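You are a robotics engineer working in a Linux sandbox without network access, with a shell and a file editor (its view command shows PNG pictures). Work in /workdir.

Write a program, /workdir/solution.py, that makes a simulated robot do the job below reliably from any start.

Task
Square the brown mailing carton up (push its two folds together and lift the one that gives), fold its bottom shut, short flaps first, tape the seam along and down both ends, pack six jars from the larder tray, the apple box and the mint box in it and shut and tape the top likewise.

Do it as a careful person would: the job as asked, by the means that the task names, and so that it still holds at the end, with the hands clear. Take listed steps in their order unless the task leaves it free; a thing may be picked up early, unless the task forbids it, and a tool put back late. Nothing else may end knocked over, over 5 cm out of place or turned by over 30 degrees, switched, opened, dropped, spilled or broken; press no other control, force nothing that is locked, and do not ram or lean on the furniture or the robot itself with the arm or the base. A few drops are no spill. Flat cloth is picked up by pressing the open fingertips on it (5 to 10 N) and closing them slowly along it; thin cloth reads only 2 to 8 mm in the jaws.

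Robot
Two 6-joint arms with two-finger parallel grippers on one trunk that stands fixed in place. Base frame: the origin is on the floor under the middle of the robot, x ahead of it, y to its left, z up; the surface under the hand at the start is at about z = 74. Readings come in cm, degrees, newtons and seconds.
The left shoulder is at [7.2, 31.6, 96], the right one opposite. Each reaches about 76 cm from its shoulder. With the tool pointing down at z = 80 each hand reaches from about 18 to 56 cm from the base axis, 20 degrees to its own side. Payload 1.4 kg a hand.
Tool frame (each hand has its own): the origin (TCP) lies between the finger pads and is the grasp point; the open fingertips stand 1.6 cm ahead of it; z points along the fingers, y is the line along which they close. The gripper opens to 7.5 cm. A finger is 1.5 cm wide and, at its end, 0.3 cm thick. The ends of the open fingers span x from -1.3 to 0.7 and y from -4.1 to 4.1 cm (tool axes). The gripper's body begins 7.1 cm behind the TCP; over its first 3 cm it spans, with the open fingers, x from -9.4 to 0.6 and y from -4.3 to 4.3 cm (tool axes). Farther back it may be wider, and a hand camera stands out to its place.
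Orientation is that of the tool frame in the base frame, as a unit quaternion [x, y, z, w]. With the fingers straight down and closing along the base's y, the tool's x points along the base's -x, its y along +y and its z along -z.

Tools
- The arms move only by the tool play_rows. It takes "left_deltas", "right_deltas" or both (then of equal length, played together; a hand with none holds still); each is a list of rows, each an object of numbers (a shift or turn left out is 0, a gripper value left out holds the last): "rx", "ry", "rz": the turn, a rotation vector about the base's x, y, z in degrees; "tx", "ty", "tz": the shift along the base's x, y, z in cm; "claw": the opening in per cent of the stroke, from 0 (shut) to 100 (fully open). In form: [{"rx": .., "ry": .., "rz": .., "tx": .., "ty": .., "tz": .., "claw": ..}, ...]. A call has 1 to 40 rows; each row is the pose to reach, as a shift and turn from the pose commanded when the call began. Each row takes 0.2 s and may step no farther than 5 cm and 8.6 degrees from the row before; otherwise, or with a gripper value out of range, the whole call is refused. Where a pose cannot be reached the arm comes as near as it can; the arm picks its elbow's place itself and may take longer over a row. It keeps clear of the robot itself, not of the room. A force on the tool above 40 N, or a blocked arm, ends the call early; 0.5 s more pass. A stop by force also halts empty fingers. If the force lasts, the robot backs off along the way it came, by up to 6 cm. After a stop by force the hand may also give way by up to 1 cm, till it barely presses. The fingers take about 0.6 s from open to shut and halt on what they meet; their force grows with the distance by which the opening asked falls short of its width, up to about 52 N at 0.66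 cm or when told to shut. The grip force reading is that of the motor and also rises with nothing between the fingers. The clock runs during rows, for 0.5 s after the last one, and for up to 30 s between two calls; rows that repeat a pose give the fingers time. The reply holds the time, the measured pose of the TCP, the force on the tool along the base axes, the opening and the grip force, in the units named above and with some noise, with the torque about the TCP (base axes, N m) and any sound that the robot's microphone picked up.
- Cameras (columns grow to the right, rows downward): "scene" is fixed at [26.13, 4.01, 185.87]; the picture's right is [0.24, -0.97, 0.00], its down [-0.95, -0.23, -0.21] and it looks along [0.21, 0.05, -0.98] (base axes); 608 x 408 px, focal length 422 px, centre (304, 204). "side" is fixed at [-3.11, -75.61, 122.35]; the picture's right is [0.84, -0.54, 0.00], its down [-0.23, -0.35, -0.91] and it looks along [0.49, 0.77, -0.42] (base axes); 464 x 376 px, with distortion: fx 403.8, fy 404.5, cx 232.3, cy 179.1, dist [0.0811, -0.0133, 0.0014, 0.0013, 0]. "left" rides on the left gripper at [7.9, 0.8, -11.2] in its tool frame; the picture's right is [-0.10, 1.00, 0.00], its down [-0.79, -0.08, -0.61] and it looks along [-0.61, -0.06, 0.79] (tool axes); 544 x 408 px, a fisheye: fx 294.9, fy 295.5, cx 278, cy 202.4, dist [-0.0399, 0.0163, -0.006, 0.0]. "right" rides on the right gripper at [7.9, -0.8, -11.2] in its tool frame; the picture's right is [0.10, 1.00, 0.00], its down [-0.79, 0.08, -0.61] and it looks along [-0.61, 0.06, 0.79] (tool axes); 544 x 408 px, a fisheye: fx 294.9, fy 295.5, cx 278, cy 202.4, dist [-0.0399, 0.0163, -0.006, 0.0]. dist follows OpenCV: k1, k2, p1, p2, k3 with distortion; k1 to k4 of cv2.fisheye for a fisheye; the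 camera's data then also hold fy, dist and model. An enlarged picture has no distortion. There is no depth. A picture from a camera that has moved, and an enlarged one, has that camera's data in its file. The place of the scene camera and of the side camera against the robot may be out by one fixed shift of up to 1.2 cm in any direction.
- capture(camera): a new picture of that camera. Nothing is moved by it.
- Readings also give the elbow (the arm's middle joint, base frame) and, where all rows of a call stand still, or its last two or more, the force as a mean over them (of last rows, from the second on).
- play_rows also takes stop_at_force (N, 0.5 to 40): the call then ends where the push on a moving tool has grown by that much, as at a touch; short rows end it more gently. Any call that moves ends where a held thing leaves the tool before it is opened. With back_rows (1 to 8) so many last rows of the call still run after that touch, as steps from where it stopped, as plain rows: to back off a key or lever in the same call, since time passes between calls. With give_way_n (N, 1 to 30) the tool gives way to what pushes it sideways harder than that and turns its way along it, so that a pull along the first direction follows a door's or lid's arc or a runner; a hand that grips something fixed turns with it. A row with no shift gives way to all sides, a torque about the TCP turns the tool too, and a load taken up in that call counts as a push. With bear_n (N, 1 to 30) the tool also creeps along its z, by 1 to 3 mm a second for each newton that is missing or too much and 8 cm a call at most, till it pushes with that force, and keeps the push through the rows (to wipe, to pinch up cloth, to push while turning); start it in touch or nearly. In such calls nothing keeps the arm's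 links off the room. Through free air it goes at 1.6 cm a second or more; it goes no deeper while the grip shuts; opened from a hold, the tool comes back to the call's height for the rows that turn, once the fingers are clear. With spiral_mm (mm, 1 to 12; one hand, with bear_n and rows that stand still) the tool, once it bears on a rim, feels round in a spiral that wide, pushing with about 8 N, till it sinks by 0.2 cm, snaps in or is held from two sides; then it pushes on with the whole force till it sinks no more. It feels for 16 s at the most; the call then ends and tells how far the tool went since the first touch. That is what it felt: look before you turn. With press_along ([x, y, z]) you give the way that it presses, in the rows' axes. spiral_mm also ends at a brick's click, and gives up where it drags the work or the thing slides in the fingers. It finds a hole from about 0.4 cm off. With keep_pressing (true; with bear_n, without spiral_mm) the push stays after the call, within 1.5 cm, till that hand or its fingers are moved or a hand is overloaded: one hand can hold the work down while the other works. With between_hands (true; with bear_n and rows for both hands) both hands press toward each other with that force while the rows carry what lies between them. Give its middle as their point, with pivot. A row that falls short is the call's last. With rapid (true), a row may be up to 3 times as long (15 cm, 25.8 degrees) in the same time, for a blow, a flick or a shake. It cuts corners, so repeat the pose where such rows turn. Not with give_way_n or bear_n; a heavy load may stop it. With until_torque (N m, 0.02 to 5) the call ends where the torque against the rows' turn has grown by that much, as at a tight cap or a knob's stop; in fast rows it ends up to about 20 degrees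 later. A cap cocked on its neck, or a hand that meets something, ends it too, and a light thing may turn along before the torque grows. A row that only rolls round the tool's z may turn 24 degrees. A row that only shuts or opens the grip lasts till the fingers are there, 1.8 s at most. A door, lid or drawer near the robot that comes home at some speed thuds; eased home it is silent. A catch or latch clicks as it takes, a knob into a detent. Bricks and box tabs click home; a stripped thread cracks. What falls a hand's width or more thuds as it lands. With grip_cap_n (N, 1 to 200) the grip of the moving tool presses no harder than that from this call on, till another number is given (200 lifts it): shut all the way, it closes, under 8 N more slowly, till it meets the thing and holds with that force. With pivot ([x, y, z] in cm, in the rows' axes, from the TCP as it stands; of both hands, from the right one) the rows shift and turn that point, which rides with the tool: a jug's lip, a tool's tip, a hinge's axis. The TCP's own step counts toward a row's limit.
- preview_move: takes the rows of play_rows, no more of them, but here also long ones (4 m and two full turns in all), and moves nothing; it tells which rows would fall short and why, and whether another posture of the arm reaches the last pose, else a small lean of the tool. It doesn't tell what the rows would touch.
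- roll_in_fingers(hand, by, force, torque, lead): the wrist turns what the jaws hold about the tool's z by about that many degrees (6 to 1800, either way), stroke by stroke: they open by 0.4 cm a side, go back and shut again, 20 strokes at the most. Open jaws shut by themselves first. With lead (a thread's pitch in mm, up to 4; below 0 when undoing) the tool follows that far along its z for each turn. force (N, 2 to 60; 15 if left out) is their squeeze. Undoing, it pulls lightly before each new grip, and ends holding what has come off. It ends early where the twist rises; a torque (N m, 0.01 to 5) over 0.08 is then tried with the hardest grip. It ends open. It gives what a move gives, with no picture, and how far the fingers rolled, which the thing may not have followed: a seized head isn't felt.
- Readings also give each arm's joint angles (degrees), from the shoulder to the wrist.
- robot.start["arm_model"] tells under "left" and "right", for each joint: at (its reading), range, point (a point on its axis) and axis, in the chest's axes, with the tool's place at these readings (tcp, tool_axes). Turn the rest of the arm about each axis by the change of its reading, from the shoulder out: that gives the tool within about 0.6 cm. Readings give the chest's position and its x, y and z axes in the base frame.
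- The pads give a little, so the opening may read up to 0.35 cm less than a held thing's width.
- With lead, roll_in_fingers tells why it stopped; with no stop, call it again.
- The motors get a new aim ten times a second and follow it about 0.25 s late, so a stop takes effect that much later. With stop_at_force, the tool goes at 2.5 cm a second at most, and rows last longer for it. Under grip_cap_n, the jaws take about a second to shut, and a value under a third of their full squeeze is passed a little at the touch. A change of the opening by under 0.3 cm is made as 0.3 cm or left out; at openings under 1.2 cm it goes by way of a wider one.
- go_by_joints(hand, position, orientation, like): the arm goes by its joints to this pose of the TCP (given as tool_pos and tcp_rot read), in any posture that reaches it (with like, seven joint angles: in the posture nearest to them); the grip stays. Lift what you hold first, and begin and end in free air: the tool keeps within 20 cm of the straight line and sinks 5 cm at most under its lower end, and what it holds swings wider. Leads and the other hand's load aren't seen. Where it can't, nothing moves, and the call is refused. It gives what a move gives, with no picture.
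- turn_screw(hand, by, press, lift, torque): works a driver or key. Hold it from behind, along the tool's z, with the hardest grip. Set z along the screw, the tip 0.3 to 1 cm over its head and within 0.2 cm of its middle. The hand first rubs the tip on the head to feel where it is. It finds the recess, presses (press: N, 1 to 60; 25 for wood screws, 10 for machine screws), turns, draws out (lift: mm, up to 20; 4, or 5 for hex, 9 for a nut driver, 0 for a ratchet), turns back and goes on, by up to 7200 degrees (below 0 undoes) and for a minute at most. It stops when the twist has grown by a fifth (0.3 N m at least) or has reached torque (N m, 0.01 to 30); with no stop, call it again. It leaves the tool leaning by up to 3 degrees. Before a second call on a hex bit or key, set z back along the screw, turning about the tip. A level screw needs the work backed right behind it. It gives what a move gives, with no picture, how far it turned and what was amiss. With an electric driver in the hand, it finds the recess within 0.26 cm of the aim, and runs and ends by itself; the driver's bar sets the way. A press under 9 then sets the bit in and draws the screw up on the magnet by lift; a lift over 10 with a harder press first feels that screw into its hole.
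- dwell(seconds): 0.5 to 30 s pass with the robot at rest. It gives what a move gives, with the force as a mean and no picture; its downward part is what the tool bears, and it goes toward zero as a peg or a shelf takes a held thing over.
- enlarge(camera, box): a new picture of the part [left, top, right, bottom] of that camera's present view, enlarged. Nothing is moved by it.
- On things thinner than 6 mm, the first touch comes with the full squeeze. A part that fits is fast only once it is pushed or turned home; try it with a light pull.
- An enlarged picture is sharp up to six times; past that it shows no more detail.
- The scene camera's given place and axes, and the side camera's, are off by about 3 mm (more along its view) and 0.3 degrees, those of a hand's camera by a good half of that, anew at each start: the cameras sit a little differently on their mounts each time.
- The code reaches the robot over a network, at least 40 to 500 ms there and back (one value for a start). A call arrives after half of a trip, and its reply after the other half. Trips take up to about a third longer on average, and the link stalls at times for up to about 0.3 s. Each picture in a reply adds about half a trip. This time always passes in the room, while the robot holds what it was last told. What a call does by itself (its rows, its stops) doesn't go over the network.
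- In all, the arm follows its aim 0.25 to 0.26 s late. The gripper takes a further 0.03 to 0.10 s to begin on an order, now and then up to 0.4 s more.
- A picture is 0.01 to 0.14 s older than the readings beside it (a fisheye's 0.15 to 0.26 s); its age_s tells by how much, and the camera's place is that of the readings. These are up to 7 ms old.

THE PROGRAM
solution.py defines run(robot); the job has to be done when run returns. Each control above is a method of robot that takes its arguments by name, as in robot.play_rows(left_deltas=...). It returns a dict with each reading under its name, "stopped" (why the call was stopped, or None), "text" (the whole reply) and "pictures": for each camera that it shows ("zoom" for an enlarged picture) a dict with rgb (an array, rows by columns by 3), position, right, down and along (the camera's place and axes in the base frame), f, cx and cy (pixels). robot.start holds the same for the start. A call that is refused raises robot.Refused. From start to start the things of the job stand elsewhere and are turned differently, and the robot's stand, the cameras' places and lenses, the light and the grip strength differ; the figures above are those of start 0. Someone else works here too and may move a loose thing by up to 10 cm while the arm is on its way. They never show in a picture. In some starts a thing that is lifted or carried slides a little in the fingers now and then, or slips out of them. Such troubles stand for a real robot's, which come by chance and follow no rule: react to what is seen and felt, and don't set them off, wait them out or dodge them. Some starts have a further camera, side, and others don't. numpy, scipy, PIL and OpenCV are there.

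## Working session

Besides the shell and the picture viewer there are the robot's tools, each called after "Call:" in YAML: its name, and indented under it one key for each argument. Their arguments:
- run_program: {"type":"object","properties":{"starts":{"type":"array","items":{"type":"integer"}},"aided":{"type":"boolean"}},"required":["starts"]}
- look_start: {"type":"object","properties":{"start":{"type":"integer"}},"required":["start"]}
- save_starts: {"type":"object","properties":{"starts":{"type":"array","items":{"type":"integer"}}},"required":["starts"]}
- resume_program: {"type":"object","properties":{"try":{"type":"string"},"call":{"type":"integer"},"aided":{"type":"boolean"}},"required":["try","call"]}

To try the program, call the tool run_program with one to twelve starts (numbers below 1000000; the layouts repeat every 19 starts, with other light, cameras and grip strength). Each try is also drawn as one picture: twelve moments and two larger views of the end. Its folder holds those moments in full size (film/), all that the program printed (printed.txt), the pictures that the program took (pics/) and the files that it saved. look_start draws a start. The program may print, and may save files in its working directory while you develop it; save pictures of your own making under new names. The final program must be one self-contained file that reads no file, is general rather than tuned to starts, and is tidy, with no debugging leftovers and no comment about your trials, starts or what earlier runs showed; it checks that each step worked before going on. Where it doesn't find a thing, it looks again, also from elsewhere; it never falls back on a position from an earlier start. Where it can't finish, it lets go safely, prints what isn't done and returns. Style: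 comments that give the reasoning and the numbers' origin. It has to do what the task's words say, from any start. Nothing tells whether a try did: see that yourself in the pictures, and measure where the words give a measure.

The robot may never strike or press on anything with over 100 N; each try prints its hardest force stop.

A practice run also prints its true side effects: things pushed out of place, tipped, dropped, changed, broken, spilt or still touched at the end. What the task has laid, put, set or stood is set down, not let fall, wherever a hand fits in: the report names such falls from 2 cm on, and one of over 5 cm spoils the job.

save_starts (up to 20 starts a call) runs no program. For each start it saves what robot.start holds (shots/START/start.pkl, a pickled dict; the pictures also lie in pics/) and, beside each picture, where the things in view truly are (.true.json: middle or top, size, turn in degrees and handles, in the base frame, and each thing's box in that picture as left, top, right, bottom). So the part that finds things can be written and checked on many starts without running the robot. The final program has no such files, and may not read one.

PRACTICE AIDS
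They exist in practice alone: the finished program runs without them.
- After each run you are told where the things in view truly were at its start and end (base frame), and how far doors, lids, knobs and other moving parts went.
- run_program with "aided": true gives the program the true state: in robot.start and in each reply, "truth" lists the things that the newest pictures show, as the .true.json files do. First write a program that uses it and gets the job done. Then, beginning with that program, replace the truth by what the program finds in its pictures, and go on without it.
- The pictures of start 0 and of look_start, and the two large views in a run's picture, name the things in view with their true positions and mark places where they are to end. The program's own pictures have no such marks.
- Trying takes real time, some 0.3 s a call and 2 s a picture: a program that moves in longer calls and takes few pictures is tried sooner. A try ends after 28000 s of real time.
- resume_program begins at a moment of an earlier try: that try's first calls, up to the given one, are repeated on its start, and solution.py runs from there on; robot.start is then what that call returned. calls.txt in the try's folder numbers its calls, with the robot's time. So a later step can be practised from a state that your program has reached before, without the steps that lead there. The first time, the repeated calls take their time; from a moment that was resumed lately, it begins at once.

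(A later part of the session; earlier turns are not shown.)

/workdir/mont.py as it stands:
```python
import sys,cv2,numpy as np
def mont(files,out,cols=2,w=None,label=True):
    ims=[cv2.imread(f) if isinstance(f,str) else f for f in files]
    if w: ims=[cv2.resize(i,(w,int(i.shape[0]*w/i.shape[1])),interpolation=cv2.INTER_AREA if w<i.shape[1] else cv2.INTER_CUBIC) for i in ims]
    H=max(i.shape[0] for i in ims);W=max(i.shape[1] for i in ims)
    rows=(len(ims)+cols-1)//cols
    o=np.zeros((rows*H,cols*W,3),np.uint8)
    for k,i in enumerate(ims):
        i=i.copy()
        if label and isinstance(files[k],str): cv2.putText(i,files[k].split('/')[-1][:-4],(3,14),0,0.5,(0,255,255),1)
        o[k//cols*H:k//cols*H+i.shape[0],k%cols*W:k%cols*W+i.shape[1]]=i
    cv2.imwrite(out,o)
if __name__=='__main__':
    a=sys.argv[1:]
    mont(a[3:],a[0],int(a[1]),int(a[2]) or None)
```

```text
truly, at the start (base frame, cm): brown mailing carton middle [39.3, 5.3, 74.2], turned -110.0 degrees; jar middle [52.4, 40.7, 77.7], turned -90.0 degrees; brown mailing carton inside top [35.3, 6.7, 81.9], turned -110.0 degrees; jar middle [44.5, 32.3, 77.7], turned -99.0 degrees; jar middle [44.5, 40.7, 77.7], turned -81.0 degrees; jar middle [52.4, 32.3, 77.7], turned -81.0 degrees; jar middle [36.6, 40.7, 77.7], turned -99.0 degrees; jar middle [36.6, 32.3, 77.7], turned -90.0 degrees; apple box middle [38.8, -41.8, 77.6], turned -91.0 degrees; mint box middle [50.1, -40.0, 77.6], turned -107.0 degrees; larder tray middle [44.5, 36.5, 74.7], turned -90.0 degrees; brown mailing carton left bottom flap middle [32.7, 11.3, 74.9], turned to 0.0 degrees (shut 90.0, open 0.0); red tape gun middle [48.2, -21.0, 76.9], turned 3.0 degrees; brown mailing carton right wall middle [33.0, -12.2,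 74.4], turned to 2.0 degrees (shut 90.0, open 0.0); brown mailing carton front bottom flap middle [31.1, 8.2, 74.2], turned to 0.0 degrees (shut 90.0, open 0.0); brown mailing carton left wall middle [40.4, 8.6, 74.9], turned to 2.0 degrees (shut 90.0, open 0.0)
truly, at the end (base frame, cm): brown mailing carton middle [45.2, 2.5, 79.0], turned -51.0 degrees; jar middle [32.7, -1.7, 78.0], turned -48.0 degrees; brown mailing carton inside top [39.2, -2.3, 74.8], turned -51.0 degrees; jar middle [33.7, 3.6, 78.0], turned -152.0 degrees; jar middle [39.9, 3.6, 78.0], turned -175.0 degrees; jar middle [38.8, -2.0, 77.6], turned -144.0 degrees; jar middle [43.9, -0.9, 77.9], turned -174.0 degrees; jar middle [36.2, -6.3, 77.8], turned -1.0 degrees; apple box middle [46.0, -6.6, 78.3], turned -48.0 degrees; mint box middle [40.5, -10.3, 78.3], turned -102.0 degrees; larder tray middle [44.5, 36.5, 74.7], turned -90.0 degrees; red tape gun middle [50.0, -20.7, 76.9], turned 2.0 degrees; brown mailing carton back wall middle [33.3, -7.2, 79.0], turned to 90.4 degrees (shut 90.0, open 0.0); brown mailing carton left wall middle [32.2, 6.3, 79.0], turned to 89.6 degrees (shut 90.0, open 0.0); brown mailing carton right top flap middle [43.9, -8.1, 83.4], turned to 90.0 degrees (shut 90.0, open 0.0); brown mailing carton back top flap middle [36.3, -4.8, 83.8], turned to 90.3 degrees (shut 90.0, open 0.0)
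truly, parts that move: brown mailing carton left bottom flap turns from 90 (shut) to 0 (open) degrees: 0 at the start, 0 to 102.4 on the way, 89.7 at the end; brown mailing carton right wall turns from 90 (shut) to 0 (open) degrees: 2 at the start, 2 to 135 on the way, 89.6 at the end; brown mailing carton front bottom flap turns from 90 (shut) to 0 (open) degrees: 0 at the start, 0 to 90.3 on the way, 90 at the end; brown mailing carton left wall turns from 90 (shut) to 0 (open) degrees: 2 at the start, 2 to 101.2 on the way, 89.6 at the end; brown mailing carton back top flap turns from 90 (shut) to 0 (open) degrees: 0.4 at the start, -1.3 to 90.3 on the way, 90.3 at the end; brown mailing carton back wall turns from 90 (shut) to 0 (open) degrees: 178 at the start, 45 to 178 on the way, 90.4 at the end; brown mailing carton left top flap turns from 90 (shut) to 0 (open) degrees: 0 at the start, -0.5 to 97 on the way, 90 at the end; brown mailing carton front top flap turns from 90 (shut) to 0 (open) degrees: 0 at the start, -12.2 to 90.3 on the way, 90.3 at the end
Done: the carton is packed and taped.

start 298: the program ran to its end; ended at 926 s after 441 calls; force stops 0; side effects: none; picture: runs/110_start298/film.png
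truly, at the start (base frame, cm): brown mailing carton middle [43.8, 6.1, 74.2], turned -67.0 degrees; jar middle [49.5, 32.3, 77.7], turned -99.0 degrees; brown mailing carton inside top [39.9, 4.4, 81.9], turned -67.0 degrees; jar middle [41.6, 32.3, 77.7], turned -90.0 degrees; jar middle [57.4, 32.3, 77.7], turned -81.0 degrees; jar middle [41.6, 40.7, 77.7], turned -99.0 degrees; jar middle [57.4, 40.7, 77.7], turned -90.0 degrees; jar middle [49.5, 40.7, 77.7], turned -81.0 degrees; apple box middle [44.9, -39.4, 77.6], turned -81.0 degrees; mint box middle [57.8, -40.6, 77.6], turned -71.0 degrees; brown mailing carton front bottom flap middle [35.8, 2.7, 74.2], turned to 0.0 degrees (shut 90.0, open 0.0); brown mailing carton left bottom flap middle [34.8, 6.1, 74.8], turned to 0.0 degrees (shut 90.0, open 0.0); brown mailing carton back bottom flap middle [41.7, -11.1, 75.1], turned to 0.3 degrees (shut 90.0, open 0.0); brown mailing carton right bottom flap middle [43.4, -14.1, 74.4], turned to -0.0 degrees (shut 90.0, open 0.0); brown mailing carton left wall middle [42.4, 9.3, 74.8], turned to 2.0 degrees (shut 90.0, open 0.0); brown mailing carton back wall middle [49.6, -7.7, 75.1], turned to 178.0 degrees (shut 90.0, open 0.0)
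truly, at the end (base frame, cm): brown mailing carton middle [47.0, 3.0, 79.0], turned -46.0 degrees; jar middle [35.2, -2.6, 78.0], turned -34.0 degrees; brown mailing carton inside top [41.5, -2.3, 74.8], turned -46.0 degrees; jar middle [35.7, 3.3, 78.0], turned -157.0 degrees; jar middle [42.1, 3.6, 78.0], turned -99.0 degrees; jar middle [41.2, -1.5, 77.6], turned -139.0 degrees; jar middle [46.2, -0.6, 77.9], turned -122.0 degrees; jar middle [39.6, -6.3, 77.8], turned 73.0 degrees; apple box middle [48.8, -6.1, 78.3], turned -42.0 degrees; mint box middle [44.2, -10.1, 78.3], turned -97.0 degrees; larder tray middle [49.5, 36.5, 74.7], turned -90.0 degrees; brown mailing carton back wall middle [36.4, -8.1, 79.0], turned to 92.6 degrees (shut 90.0, open 0.0); brown mailing carton back top flap middle [39.2, -5.5, 83.8], turned to 90.3 degrees (shut 90.0, open 0.0); brown mailing carton left wall middle [34.0, 5.5, 79.0], turned to 87.4 degrees (shut 90.0, open 0.0); red tape gun middle [54.8, -23.1, 76.9], turned -8.0 degrees; brown mailing carton right top flap middle [46.7, -8.0, 83.4], turned to 90.0 degrees (shut 90.0, open 0.0)
truly, parts that move: brown mailing carton front bottom flap turns from 90 (shut) to 0 (open) degrees: 0 at the start, -1.5 to 90.3 on the way, 90 at the end; brown mailing carton left bottom flap turns from 90 (shut) to 0 (open) degrees: 0 at the start, 0 to 108.6 on the way, 89.7 at the end; brown mailing carton back bottom flap turns from 90 (shut) to 0 (open) degrees: 0.3 at the start, -13.3 to 90.4 on the way, 90 at the end; brown mailing carton right bottom flap turns from 90 (shut) to 0 (open) degrees: -0 at the start, -0 to 112.3 on the way, 89.7 at the end; brown mailing carton left wall turns from 90 (shut) to 0 (open) degrees: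 2 at the start, 2 to 135 on the way, 87.4 at the end; brown mailing carton back wall turns from 90 (shut) to 0 (open) degrees: 178 at the start, 45 to 178 on the way, 92.6 at the end; brown mailing carton left top flap turns from 90 (shut) to 0 (open) degrees: 0 at the start, 0 to 104.1 on the way, 90 at the end; brown mailing carton right wall turns from 90 (shut) to 0 (open) degrees: 2 at the start, 2 to 92.1 on the way, 87.4 at the end
Done: the carton is packed and taped.

start 299: the program ran to its end; ended at 971 s after 453 calls; force stops 0; side effects: none; picture: runs/110_start299/film.png
truly, at the start (base frame, cm): jar middle [49.5, 45.7, 77.7], turned -81.0 degrees; brown mailing carton inside top [43.8, 17.5, 81.8], turned -90.0 degrees; jar middle [41.6, 37.3, 77.7], turned -90.0 degrees; jar middle [49.5, 37.3, 77.7], turned -99.0 degrees; jar middle [57.4, 45.7, 77.7], turned -90.0 degrees; jar middle [57.4, 37.3, 77.7], turned -81.0 degrees; jar middle [41.6, 45.7, 77.7], turned -99.0 degrees; apple box middle [45.5, -33.0, 77.6], turned -90.0 degrees; mint box middle [56.5, -33.0, 77.6], turned -90.0 degrees; brown mailing carton back bottom flap middle [39.4, 2.5, 75.1], turned to 0.0 degrees (shut 90.0, open 0.0); brown mailing carton right bottom flap middle [39.8, -1.0, 74.4], turned to -0.0 degrees (shut 90.0, open 0.0); brown mailing carton left bottom flap middle [39.8, 21.0, 74.8], turned to 0.0 degrees (shut 90.0, open 0.0); brown mailing carton back wall middle [48.1, 2.5, 75.1], turned to 178.0 degrees (shut 90.0, open 0.0); brown mailing carton right wall middle [48.0, -1.0, 74.4], turned to 2.0 degrees (shut 90.0, open 0.0); brown mailing carton front bottom flap middle [39.4, 17.5, 74.2], turned to 0.0 degrees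 (shut 90.0, open 0.0); brown mailing carton left wall middle [48.1, 21.0, 74.8], turned to 2.0 degrees (shut 90.0, open 0.0)
truly, at the end (base frame, cm): brown mailing carton middle [46.4, 2.6, 79.0], turned -50.0 degrees; jar middle [34.3, -1.7, 78.0], turned -41.0 degrees; brown mailing carton inside top [40.5, -2.3, 74.8], turned -50.0 degrees; jar middle [34.9, 3.6, 78.0], turned -161.0 degrees; jar middle [41.3, 3.8, 78.0], turned -119.0 degrees; jar middle [40.1, -1.6, 77.8], turned -125.0 degrees; jar middle [45.1, -0.6, 77.8], turned -130.0 degrees; jar middle [38.2, -6.3, 77.6], turned 179.0 degrees; apple box middle [47.6, -6.6, 78.3], turned -47.0 degrees; mint box middle [42.3, -10.2, 78.3], turned -101.0 degrees; larder tray middle [49.5, 41.5, 74.7], turned -90.0 degrees; brown mailing carton back wall middle [35.1, -7.7, 79.0], turned to 92.6 degrees (shut 90.0, open 0.0); brown mailing carton back top flap middle [38.0, -5.3, 83.8], turned to 90.3 degrees (shut 90.0, open 0.0); brown mailing carton right top flap middle [45.4, -8.3, 83.4], turned to 90.0 degrees (shut 90.0, open 0.0); brown mailing carton left wall middle [33.6, 6.0, 79.0], turned to 87.4 degrees (shut 90.0, open 0.0); red tape gun middle [51.4, -18.5, 76.9], turned 0.0 degrees
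truly, parts that move: brown mailing carton back bottom flap turns from 90 (shut) to 0 (open) degrees: 0 at the start, -12.4 to 90.3 on the way, 90 at the end; brown mailing carton right bottom flap turns from 90 (shut) to 0 (open) degrees: -0 at the start, -0 to 108.9 on the way, 89.7 at the end; brown mailing carton left bottom flap turns from 90 (shut) to 0 (open) degrees: 0 at the start, 0 to 106.8 on the way, 89.7 at the end; brown mailing carton back wall turns from 90 (shut) to 0 (open) degrees: 178 at the start, 45 to 178 on the way, 92.6 at the end; brown mailing carton right wall turns from 90 (shut) to 0 (open) degrees: 2 at the start, 2 to 135 on the way, 87.4 at the end; brown mailing carton front bottom flap turns from 90 (shut) to 0 (open) degrees: 0 at the start, -1.4 to 90.3 on the way, 90 at the end; brown mailing carton left wall turns from 90 (shut) to 0 (open) degrees: 2 at the start, 2 to 102.1 on the way, 87.4 at the end; brown mailing carton left top flap turns from 90 (shut) to 0 (open) degrees: 0 at the start, -0.4 to 100.8 on the way, 90 at the end
Done: the carton is packed and taped.
```

```bash
cd /workdir; cat ends2.py | head -30; python3 ends2.py 110; for d in runs/110_*; do echo $d $(ls $d/pics/*_scene.png | xargs -n1 basename | tr '\n' ' '); done
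```

```text
import sys,glob,re,cv2,os,numpy as np
from mont import mont
run=sys.argv[1]; ims=[]
for d in sorted(glob.glob('runs/%s_start*'%run)):
    P=sorted((int(f.split('_')[0]),f.split('_')[1][:-4]) for f in os.listdir(d+'/pics') if f.endswith('png'))
    got=[P[i+2] for i in range(len(P)-2) if P[i][1]=='zoom' and P[i+1]==(P[i][0]+1,'right') and P[i+2][0]-P[i+1][0]>=9 and P[i+2][1]=='zoom']
    print(d[-3:],[(g[0]) for g in got])
    for k,_ in got:
        im=cv2.imread('%s/pics/%03d_zoom.png'%(d,k)); h,w=im.shape[:2]; im=im[h//2-150:h//2+150,w//2-150:w//2+150].copy()
        cv2.putText(im,'%s pic %d'%(d[-3:],k),(3,14),0,0.5,(0,255,255),1); ims.append(im)
mont(ims,'ends.png',6,260)
288 [237, 538]
289 [237, 589]
290 [227, 275, 597]
291 [205, 507]
292 [220, 566]
293 [216, 480]
294 [217, 530]
295 [201, 361, 425, 734]
296 [237, 542]
297 [216, 479]
298 [214, 479]
299 [215, 493]
runs/110_start288 000_scene.png 002_scene.png 041_scene.png
runs/110_start289 000_scene.png 002_scene.png 042_scene.png 453_scene.png
runs/110_start290 000_scene.png 002_scene.png 038_scene.png 439_scene.png
runs/110_start291 000_scene.png 002_scene.png 040_scene.png
runs/110_start292 000_scene.png 002_scene.png 041_scene.png 393_scene.png 414_scene.png
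runs/110_start293 000_scene.png 002_scene.png 039_scene.png
runs/110_start294 000_scene.png 002_scene.png 041_scene.png
runs/110_start295 000_scene.png 002_scene.png 039_scene.png 204_scene.png 214_scene.png 219_scene.png 240_scene.png 259_scene.png 280_scene.png 300_scene.png 544_scene.png 751_scene.png
runs/110_start296 000_scene.png 002_scene.png 040_scene.png
runs/110_start297 000_scene.png 002_scene.png 038_scene.png
runs/110_start298 000_scene.png 002_scene.png 039_scene.png
runs/110_start299 000_scene.png 002_scene.png 037_scene.png
```

View /workdir/ends.png

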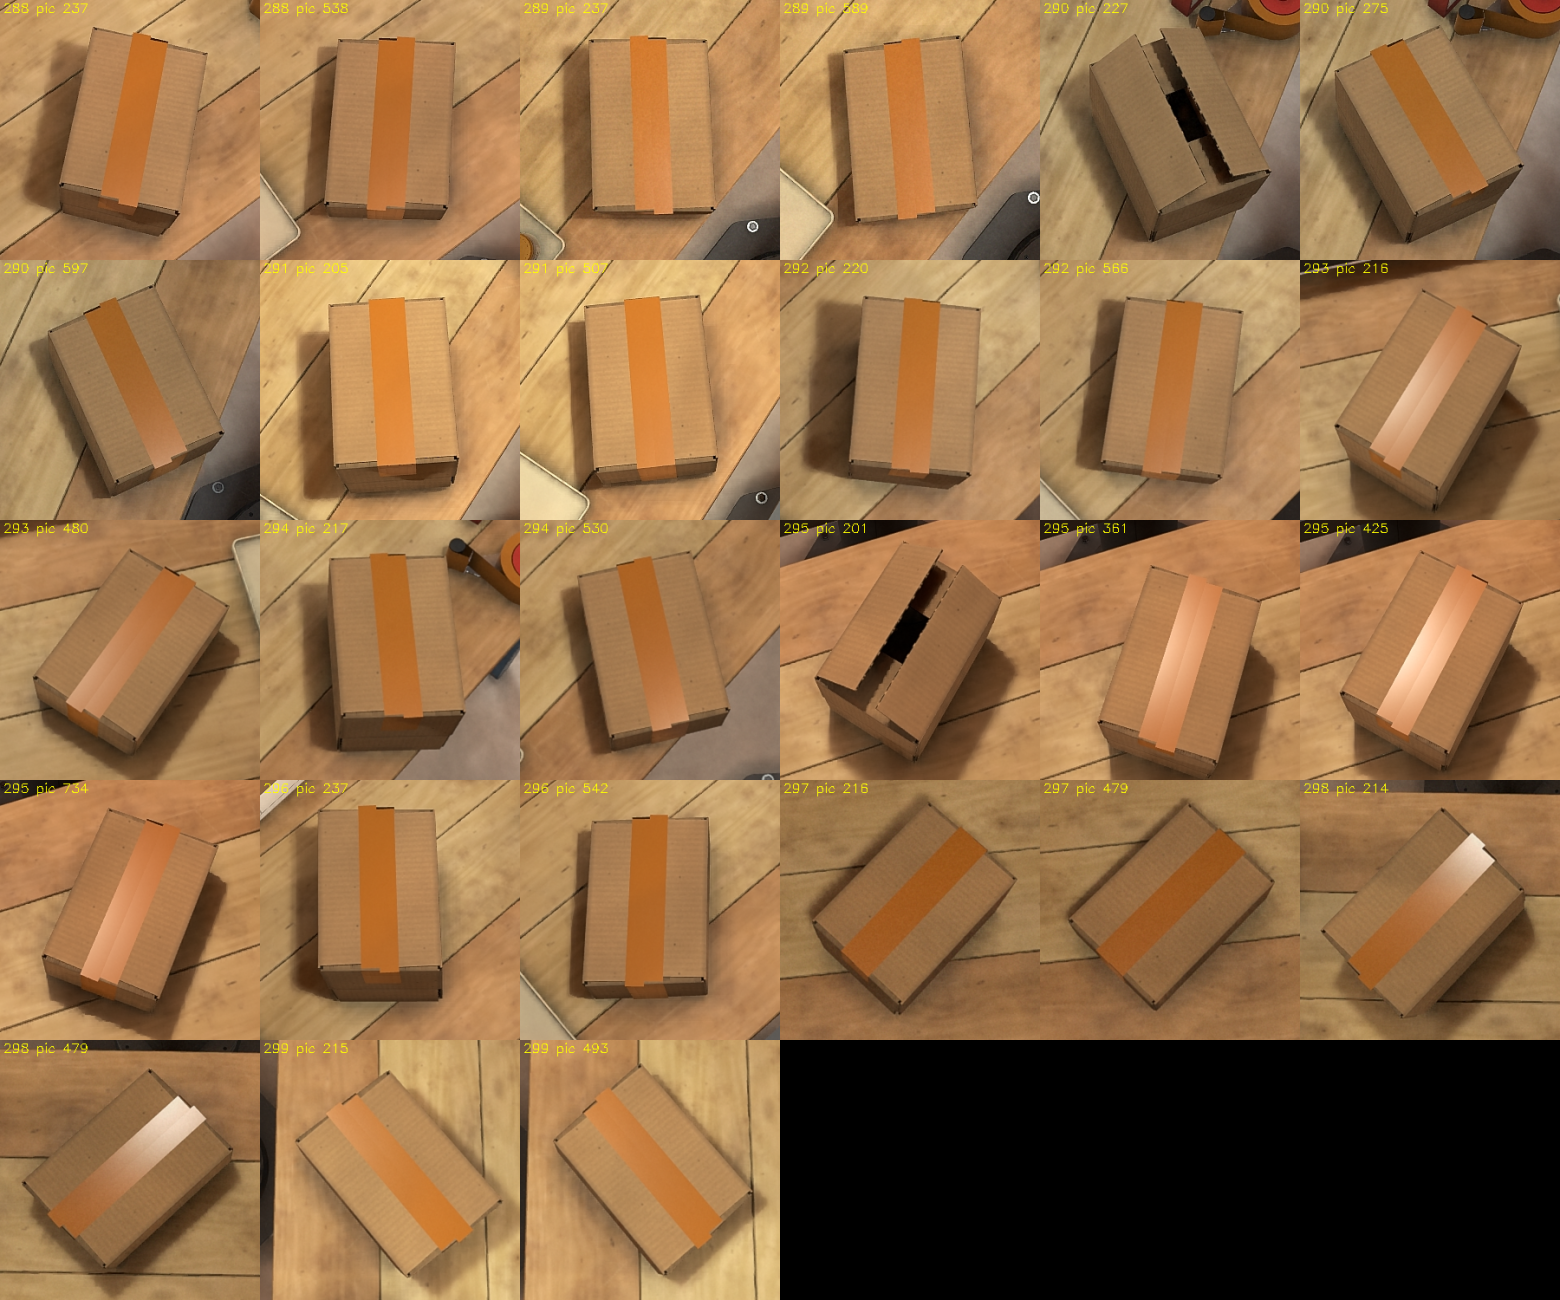

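```bash
cd /workdir && cmp solution.py final_2025.py && echo same && wc -l solution.py && grep -n -i -E "open\(|imwrite|\.save\(|truth|pickle" solution.py | head; for s in 289 290 292 295; do echo == $s; cat runs/110_start$s/printed.txt | tail -30; ls runs/110_start$s | head; done
```

```text
same
2817 solution.py
== 289
Done: the carton is packed and taped.
calls.txt
film
film.png
pics
printed.txt
solution.py
== 290
Done: the carton is packed and taped.
calls.txt
film
film.png
pics
printed.txt
solution.py
== 292
Done: the carton is packed and taped.
calls.txt
film
film.png
pics
printed.txt
solution.py
== 295
Done: the carton is packed and taped.
calls.txt
film
film.png
pics
printed.txt
solution.py
```

```bash
cd /workdir && ls runs/110_start295/pics | tr '\n' ' '; echo; sed -n 180,310p runs/110_start295/calls.txt | cut -c1-220
```

```text
000_left.json 000_left.png 000_right.json 000_right.png 000_scene.json 000_scene.png 000_side.json 000_side.png 002_scene.json 002_scene.png 003_zoom.json 003_zoom.png 004_zoom.json 004_zoom.png 005_zoom.json 005_zoom.png 006_zoom.json 006_zoom.png 008_left.json 008_left.png 009_right.json 009_right.png 012_left.json 012_left.png 013_right.json 013_right.png 016_left.json 016_left.png 017_right.json 017_right.png 019_left.json 019_left.png 021_right.json 021_right.png 023_left.json 023_left.png 024_right.json 024_right.png 027_left.json 027_left.png 028_right.json 028_right.png 031_left.json 031_left.png 032_right.json 032_right.png 035_left.json 035_left.png 036_right.json 036_right.png 039_scene.json 039_scene.png 040_zoom.json 040_zoom.png 041_zoom.json 041_zoom.png 042_zoom.json 042_zoom.png 043_zoom.json 043_zoom.png 047_right.json 047_right.png 065_zoom.json 065_zoom.png 073_zoom.json 073_zoom.png 077_zoom.json 077_zoom.png 085_zoom.json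 085_zoom.png 089_zoom.json 089_zoom.png 109_zoom.json 109_zoom.png 121_zoom.json 121_zoom.png 124_zoom.json 124_zoom.png 133_zoom.json 133_zoom.png 136_zoom.json 136_zoom.png 142_zoom.json 142_zoom.png 144_zoom.json 144_zoom.png 150_zoom.json 150_zoom.png 152_zoom.json 152_zoom.png 157_zoom.json 157_zoom.png 163_zoom.json 163_zoom.png 166_zoom.json 166_zoom.png 174_zoom.json 174_zoom.png 178_zoom.json 178_zoom.png 184_right.json 184_right.png 191_zoom.json 191_zoom.png 192_right.json 192_right.png 201_zoom.json 201_zoom.png 204_scene.json 204_scene.png 205_zoom.json 205_zoom.png 206_zoom.json 206_zoom.png 207_zoom.json 207_zoom.png 208_zoom.json 208_zoom.png 211_right.json 211_right.png 214_scene.json 214_scene.png 215_zoom.json 215_zoom.png 216_zoom.json 216_zoom.png 217_zoom.json 217_zoom.png 218_zoom.json 218_zoom.png 219_scene.json 219_scene.png 220_zoom.json 220_zoom.png 221_zoom.json 221_zoom.png 222_zoom.json 222_zoom.png 223_zoom.json 223_zoom.png 240_scene.json 240_scene.png 241_zoom.json 241_zoom.png 242_zoom.json 242_zoom.png 243_zoom.json 243_zoom.png 244_zoom.json 244_zoom.png 259_scene.json 259_scene.png 260_zoom.json 260_zoom.png 261_zoom.json 261_zoom.png 262_zoom.json 262_zoom.png 263_zoom.json 263_zoom.png 280_scene.json 280_scene.png 281_zoom.json 281_zoom.png 282_zoom.json 282_zoom.png 283_zoom.json 283_zoom.png 284_zoom.json 284_zoom.png 300_scene.json 300_scene.png 301_zoom.json 301_zoom.png 302_zoom.json 302_zoom.png 303_zoom.json 303_zoom.png 304_zoom.json 304_zoom.png 307_right.json 307_right.png 320_zoom.json 320_zoom.png 324_right.json 324_right.png 330_zoom.json 330_zoom.png 331_right.json 331_right.png 361_zoom.json 361_zoom.png 364_zoom.json 364_zoom.png 367_zoom.json 367_zoom.png 375_zoom.json 375_zoom.png 378_zoom.json 378_zoom.png 383_right.json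 383_right.png 389_zoom.json 389_zoom.png 390_right.json 390_right.png 425_zoom.json 425_zoom.png 428_zoom.json 428_zoom.png 436_zoom.json 436_zoom.png 440_zoom.json 440_zoom.png 452_zoom.json 452_zoom.png 454_zoom.json 454_zoom.png 463_zoom.json 463_zoom.png 465_left.json 465_left.png 470_zoom.json 470_zoom.png 479_left.json 479_left.png 481_left.json 481_left.png 487_zoom.json 487_zoom.png 496_left.json 496_left.png 498_left.json 498_left.png 508_zoom.json 508_zoom.png 510_left.json 510_left.png 516_zoom.json 516_zoom.png 525_left.json 525_left.png 527_left.json 527_left.png 532_zoom.json 532_zoom.png 540_zoom.json 540_zoom.png 544_scene.json 544_scene.png 545_zoom.json 545_zoom.png 546_zoom.json 546_zoom.png 547_zoom.json 547_zoom.png 548_zoom.json 548_zoom.png 551_left.json 551_left.png 556_zoom.json 556_zoom.png 565_left.json 565_left.png 567_left.json 567_left.png 572_zoom.json 572_zoom.png 582_left.json 582_left.png 584_left.json 584_left.png 589_zoom.json 589_zoom.png 598_left.json 598_left.png 601_right.json 601_right.png 607_zoom.json 607_zoom.png 616_right.json 616_right.png 618_right.json 618_right.png 623_zoom.json 623_zoom.png 632_right.json 632_right.png 634_zoom.json 634_zoom.png 638_zoom.json 638_zoom.png 643_zoom.json 643_zoom.png 645_zoom.json 645_zoom.png 650_zoom.json 650_zoom.png 652_zoom.json 652_zoom.png 656_zoom.json 656_zoom.png 660_zoom.json 660_zoom.png 664_zoom.json 664_zoom.png 671_zoom.json 671_zoom.png 675_zoom.json 675_zoom.png 680_right.json 680_right.png 686_zoom.json 686_zoom.png 687_right.json 687_right.png 695_right.json 695_right.png 702_zoom.json 702_zoom.png 703_right.json 703_right.png 734_zoom.json 734_zoom.png 736_right.json 736_right.png 748_zoom.json 748_zoom.png 751_scene.json 751_scene.png 752_zoom.json 752_zoom.png 753_zoom.json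 753_zoom.png 754_zoom.json 754_zoom.png 755_zoom.json 755_zoom.png 758_right.json 758_right.png 770_zoom.json 770_zoom.png 
180 378.4 s play_rows
181 378.5 s capture
182 378.7 s enlarge
183 379.0 s enlarge
184 379.2 s enlarge
185 379.4 s enlarge
186 381.6 s capture
187 381.8 s enlarge
188 382.0 s enlarge
189 382.2 s enlarge
190 382.5 s enlarge
191 390.0 s play_rows
192 394.1 s play_rows
193 395.2 s play_rows
194 396.4 s play_rows
195 397.3 s play_rows
196 398.1 s play_rows
197 399.0 s play_rows
198 399.9 s play_rows
199 400.7 s play_rows
200 401.6 s play_rows
201 402.6 s play_rows
202 407.1 s play_rows
203 408.6 s play_rows
204 410.6 s play_rows
205 414.4 s play_rows
206 414.5 s capture
207 414.7 s enlarge
208 414.9 s enlarge
209 415.2 s enlarge
210 415.4 s enlarge
211 423.6 s play_rows
212 427.4 s play_rows
213 428.4 s play_rows
214 429.7 s play_rows
215 430.5 s play_rows
216 431.4 s play_rows
217 432.2 s play_rows
218 433.1 s play_rows
219 434.1 s play_rows
220 436.8 s play_rows
221 438.0 s play_rows
222 440.1 s play_rows
223 443.8 s play_rows
224 443.9 s capture
225 444.2 s enlarge
226 444.4 s enlarge
227 444.6 s enlarge
228 444.8 s enlarge
229 452.4 s play_rows
230 457.6 s play_rows
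231 458.7 s play_rows
232 460.0 s play_rows
233 460.9 s play_rows
234 461.7 s play_rows
235 462.6 s play_rows
236 463.4 s play_rows
237 464.3 s play_rows
238 465.1 s play_rows
239 466.2 s play_rows
240 468.1 s play_rows
241 469.1 s play_rows
242 471.2 s play_rows
243 476.4 s play_rows
244 476.5 s capture
245 476.7 s enlarge
246 476.9 s enlarge
247 477.2 s enlarge
248 477.4 s enlarge
249 485.8 s play_rows
250 489.5 s play_rows
251 490.6 s play_rows
252 492.8 s play_rows
253 494.2 s play_rows
254 495.7 s play_rows
255 500.6 s play_rows
256 503.7 s play_rows
257 505.1 s play_rows
258 507.4 s play_rows
259 508.5 s play_rows
260 509.6 s play_rows
261 511.7 s play_rows
262 516.0 s play_rows
263 516.1 s capture
264 516.4 s enlarge
265 516.6 s enlarge
266 516.8 s enlarge
267 517.0 s enlarge
268 521.7 s play_rows
269 524.8 s play_rows
270 524.9 s capture
271 526.2 s play_rows
272 528.5 s play_rows
273 530.1 s play_rows
274 531.6 s play_rows
275 535.0 s play_rows
276 538.1 s play_rows
277 539.6 s play_rows
278 541.9 s play_rows
279 542.9 s play_rows
280 544.0 s play_rows
281 547.3 s play_rows
282 547.5 s enlarge
283 551.8 s play_rows
284 553.0 s play_rows
285 558.8 s play_rows
286 558.9 s capture
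287 560.2 s play_rows
288 562.5 s play_rows
289 564.1 s play_rows
290 565.6 s play_rows
291 571.6 s play_rows
292 571.8 s enlarge
293 572.8 s capture
294 575.1 s play_rows
295 577.1 s play_rows
296 578.6 s play_rows
297 581.8 s play_rows
298 582.8 s play_rows
299 584.5 s play_rows
300 587.1 s play_rows
301 589.0 s play_rows
302 590.6 s play_rows
303 591.9 s play_rows
304 593.2 s play_rows
305 595.8 s play_rows
306 598.3 s play_rows
307 601.6 s play_rows
308 603.0 s play_rows
309 604.5 s play_rows
310 607.1 s play_rows
```

View /workdir/runs/110_start295/film.png

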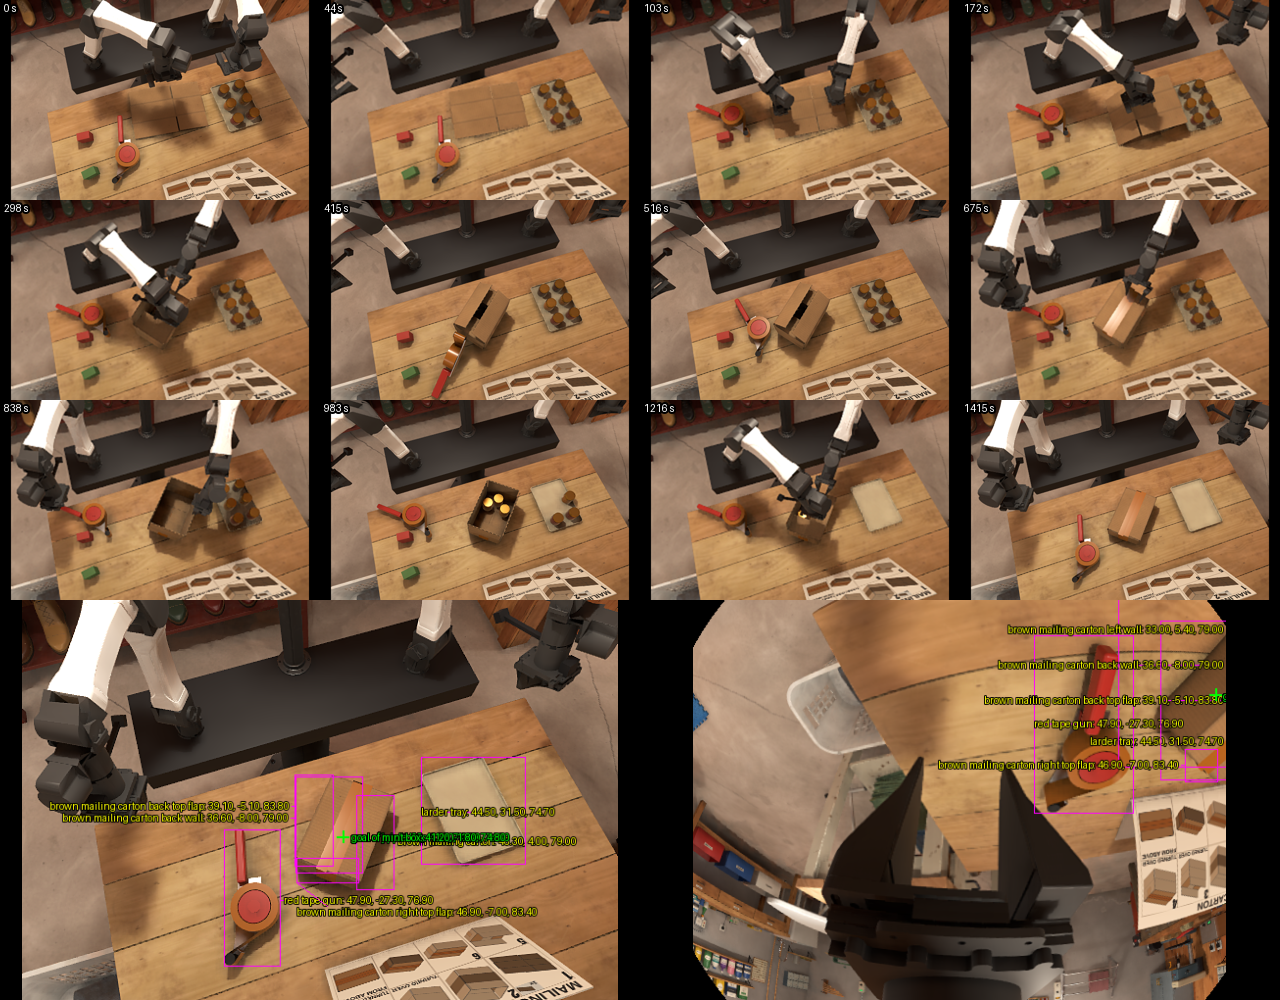

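```bash
cd /workdir && for s in 288 289 290 291 292 293 294 295 296 297 298 299; do echo $s $(ls runs/110_start$s/pics | grep scene.png | tr '\n' ' '); done; for s in 289 290 292; do ls runs/110_start$s/pics | grep png | awk -F_ '$1>=360 && $1<=470' | tr '\n' ' '; echo; done;  ls runs/110_start290/pics | grep png | awk -F_ '$1>=170 && $1<=300' | tr '\n' ' '
```

```text
288 000_scene.png 002_scene.png 041_scene.png
289 000_scene.png 002_scene.png 042_scene.png 453_scene.png
290 000_scene.png 002_scene.png 038_scene.png 439_scene.png
291 000_scene.png 002_scene.png 040_scene.png
292 000_scene.png 002_scene.png 041_scene.png 393_scene.png 414_scene.png
293 000_scene.png 002_scene.png 039_scene.png
294 000_scene.png 002_scene.png 041_scene.png
295 000_scene.png 002_scene.png 039_scene.png 204_scene.png 214_scene.png 219_scene.png 240_scene.png 259_scene.png 280_scene.png 300_scene.png 544_scene.png 751_scene.png
296 000_scene.png 002_scene.png 040_scene.png
297 000_scene.png 002_scene.png 038_scene.png
298 000_scene.png 002_scene.png 039_scene.png
299 000_scene.png 002_scene.png 037_scene.png
360_left.png 365_zoom.png 374_left.png 377_left.png 389_left.png 394_zoom.png 404_left.png 407_right.png 412_zoom.png 422_right.png 424_right.png 436_right.png 442_zoom.png 450_zoom.png 453_scene.png 454_zoom.png 455_zoom.png 456_zoom.png 457_zoom.png 458_zoom.png 459_zoom.png 462_right.png 
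364_left.png 366_left.png 371_zoom.png 380_left.png 382_left.png 395_left.png 400_zoom.png 410_left.png 412_left.png 424_left.png 436_zoom.png 439_scene.png 440_zoom.png 441_zoom.png 442_zoom.png 443_zoom.png 444_zoom.png 445_zoom.png 448_left.png 453_zoom.png 462_left.png 465_right.png 
360_left.png 364_right.png 376_right.png 381_zoom.png 390_zoom.png 393_scene.png 394_zoom.png 395_zoom.png 396_zoom.png 397_zoom.png 398_zoom.png 399_zoom.png 414_scene.png 415_zoom.png 416_zoom.png 417_zoom.png 418_zoom.png 419_zoom.png 420_zoom.png 423_right.png 436_right.png 448_right.png 453_zoom.png 463_right.png 465_right.png 470_zoom.png 
174_right.png 181_zoom.png 182_right.png 191_right.png 198_zoom.png 199_right.png 207_right.png 214_zoom.png 215_right.png 227_zoom.png 230_zoom.png 234_right.png 241_zoom.png 242_right.png 275_zoom.png 279_zoom.png 286_zoom.png 289_zoom.png 
```

```bash
cd /workdir && a=runs/110_start289/pics; b=runs/110_start290/pics; c=runs/110_start292/pics; d=runs/110_start295/pics; python3 mont.py hic.png 4 420 $a/422_right.png $a/424_right.png $a/436_right.png $a/453_scene.png $b/410_left.png $b/412_left.png $b/424_left.png $b/439_scene.png $c/364_right.png $c/376_right.png $c/393_scene.png $c/414_scene.png $d/527_left.png $d/544_scene.png $d/748_zoom.png $d/751_scene.png
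```

```text
(no output)
```

View /workdir/hic.png

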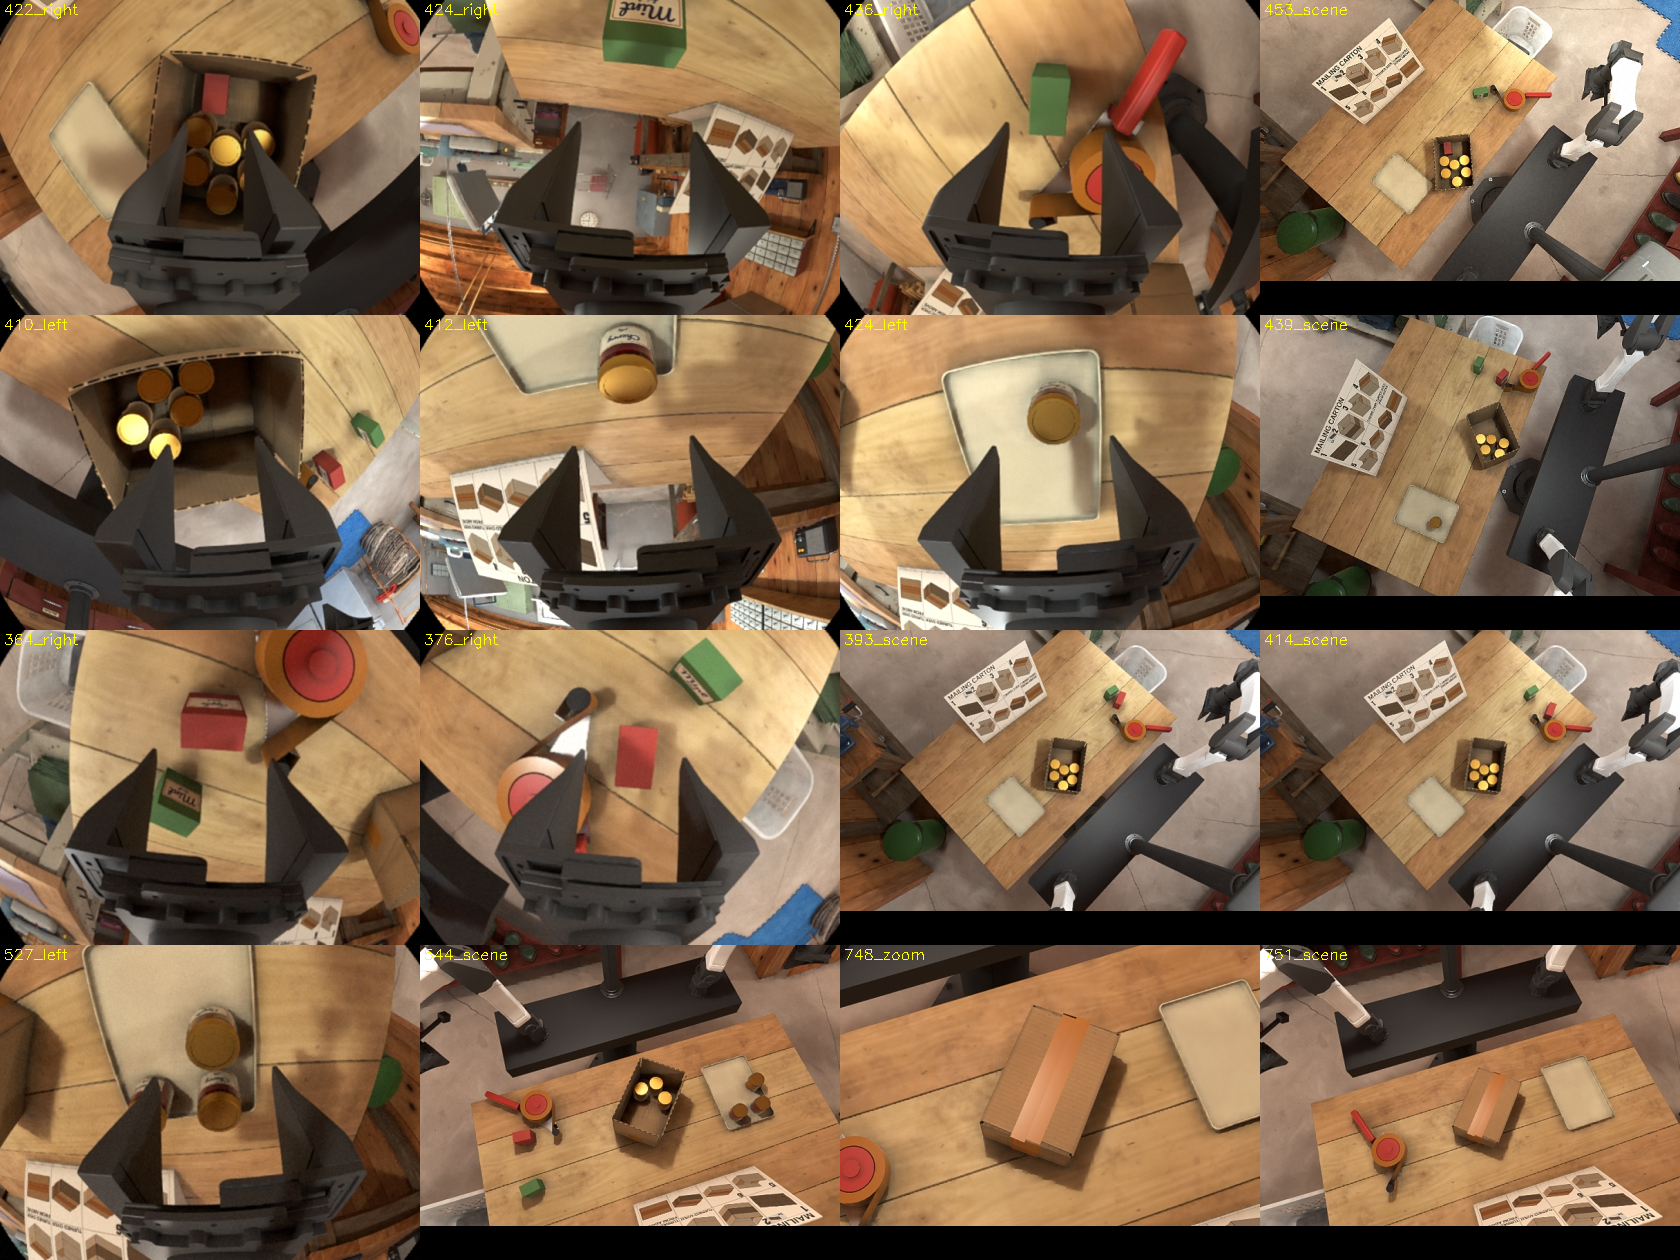

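```bash
cd /workdir && a=runs/110_start289/pics; b=runs/110_start290/pics; c=runs/110_start292/pics; d=runs/110_start295/pics; python3 mont.py hic2.png 4 420 $a/442_zoom.png $a/450_zoom.png $b/436_zoom.png $c/381_zoom.png $c/390_zoom.png $d/532_zoom.png $d/540_zoom.png $d/204_scene.png $b/215_right.png $b/227_zoom.png $d/361_zoom.png $d/425_zoom.png; cmp solution.py runs/110_start299/solution.py && echo "file run = file in place"
```

```text
file run = file in place
```

View /workdir/hic2.png

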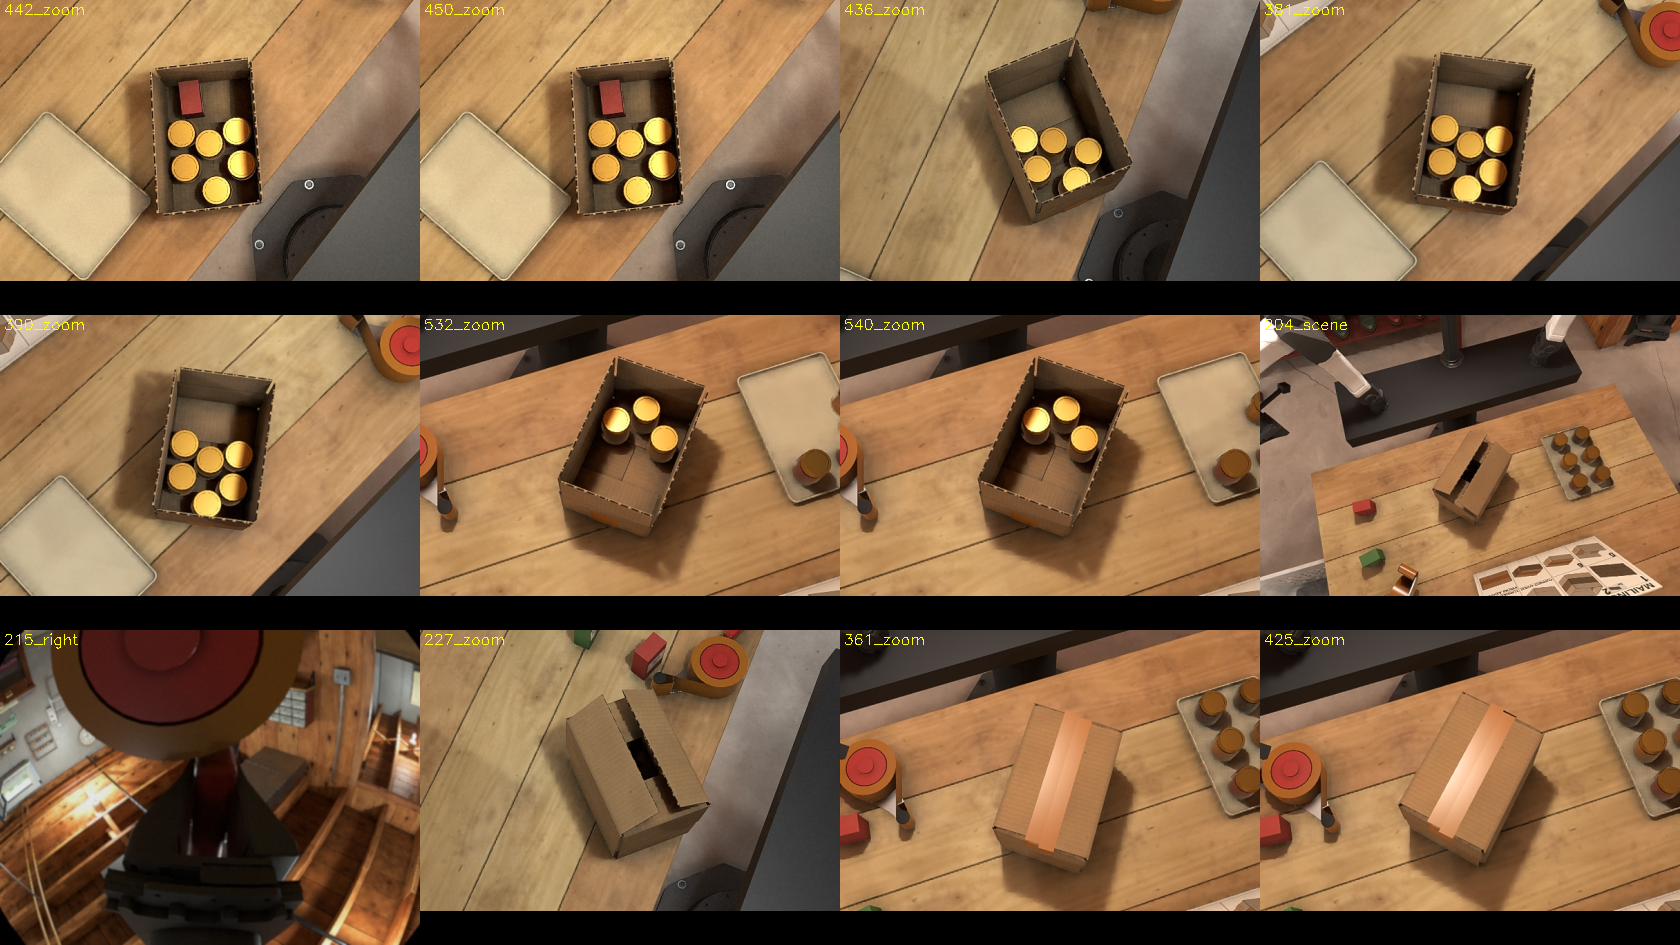

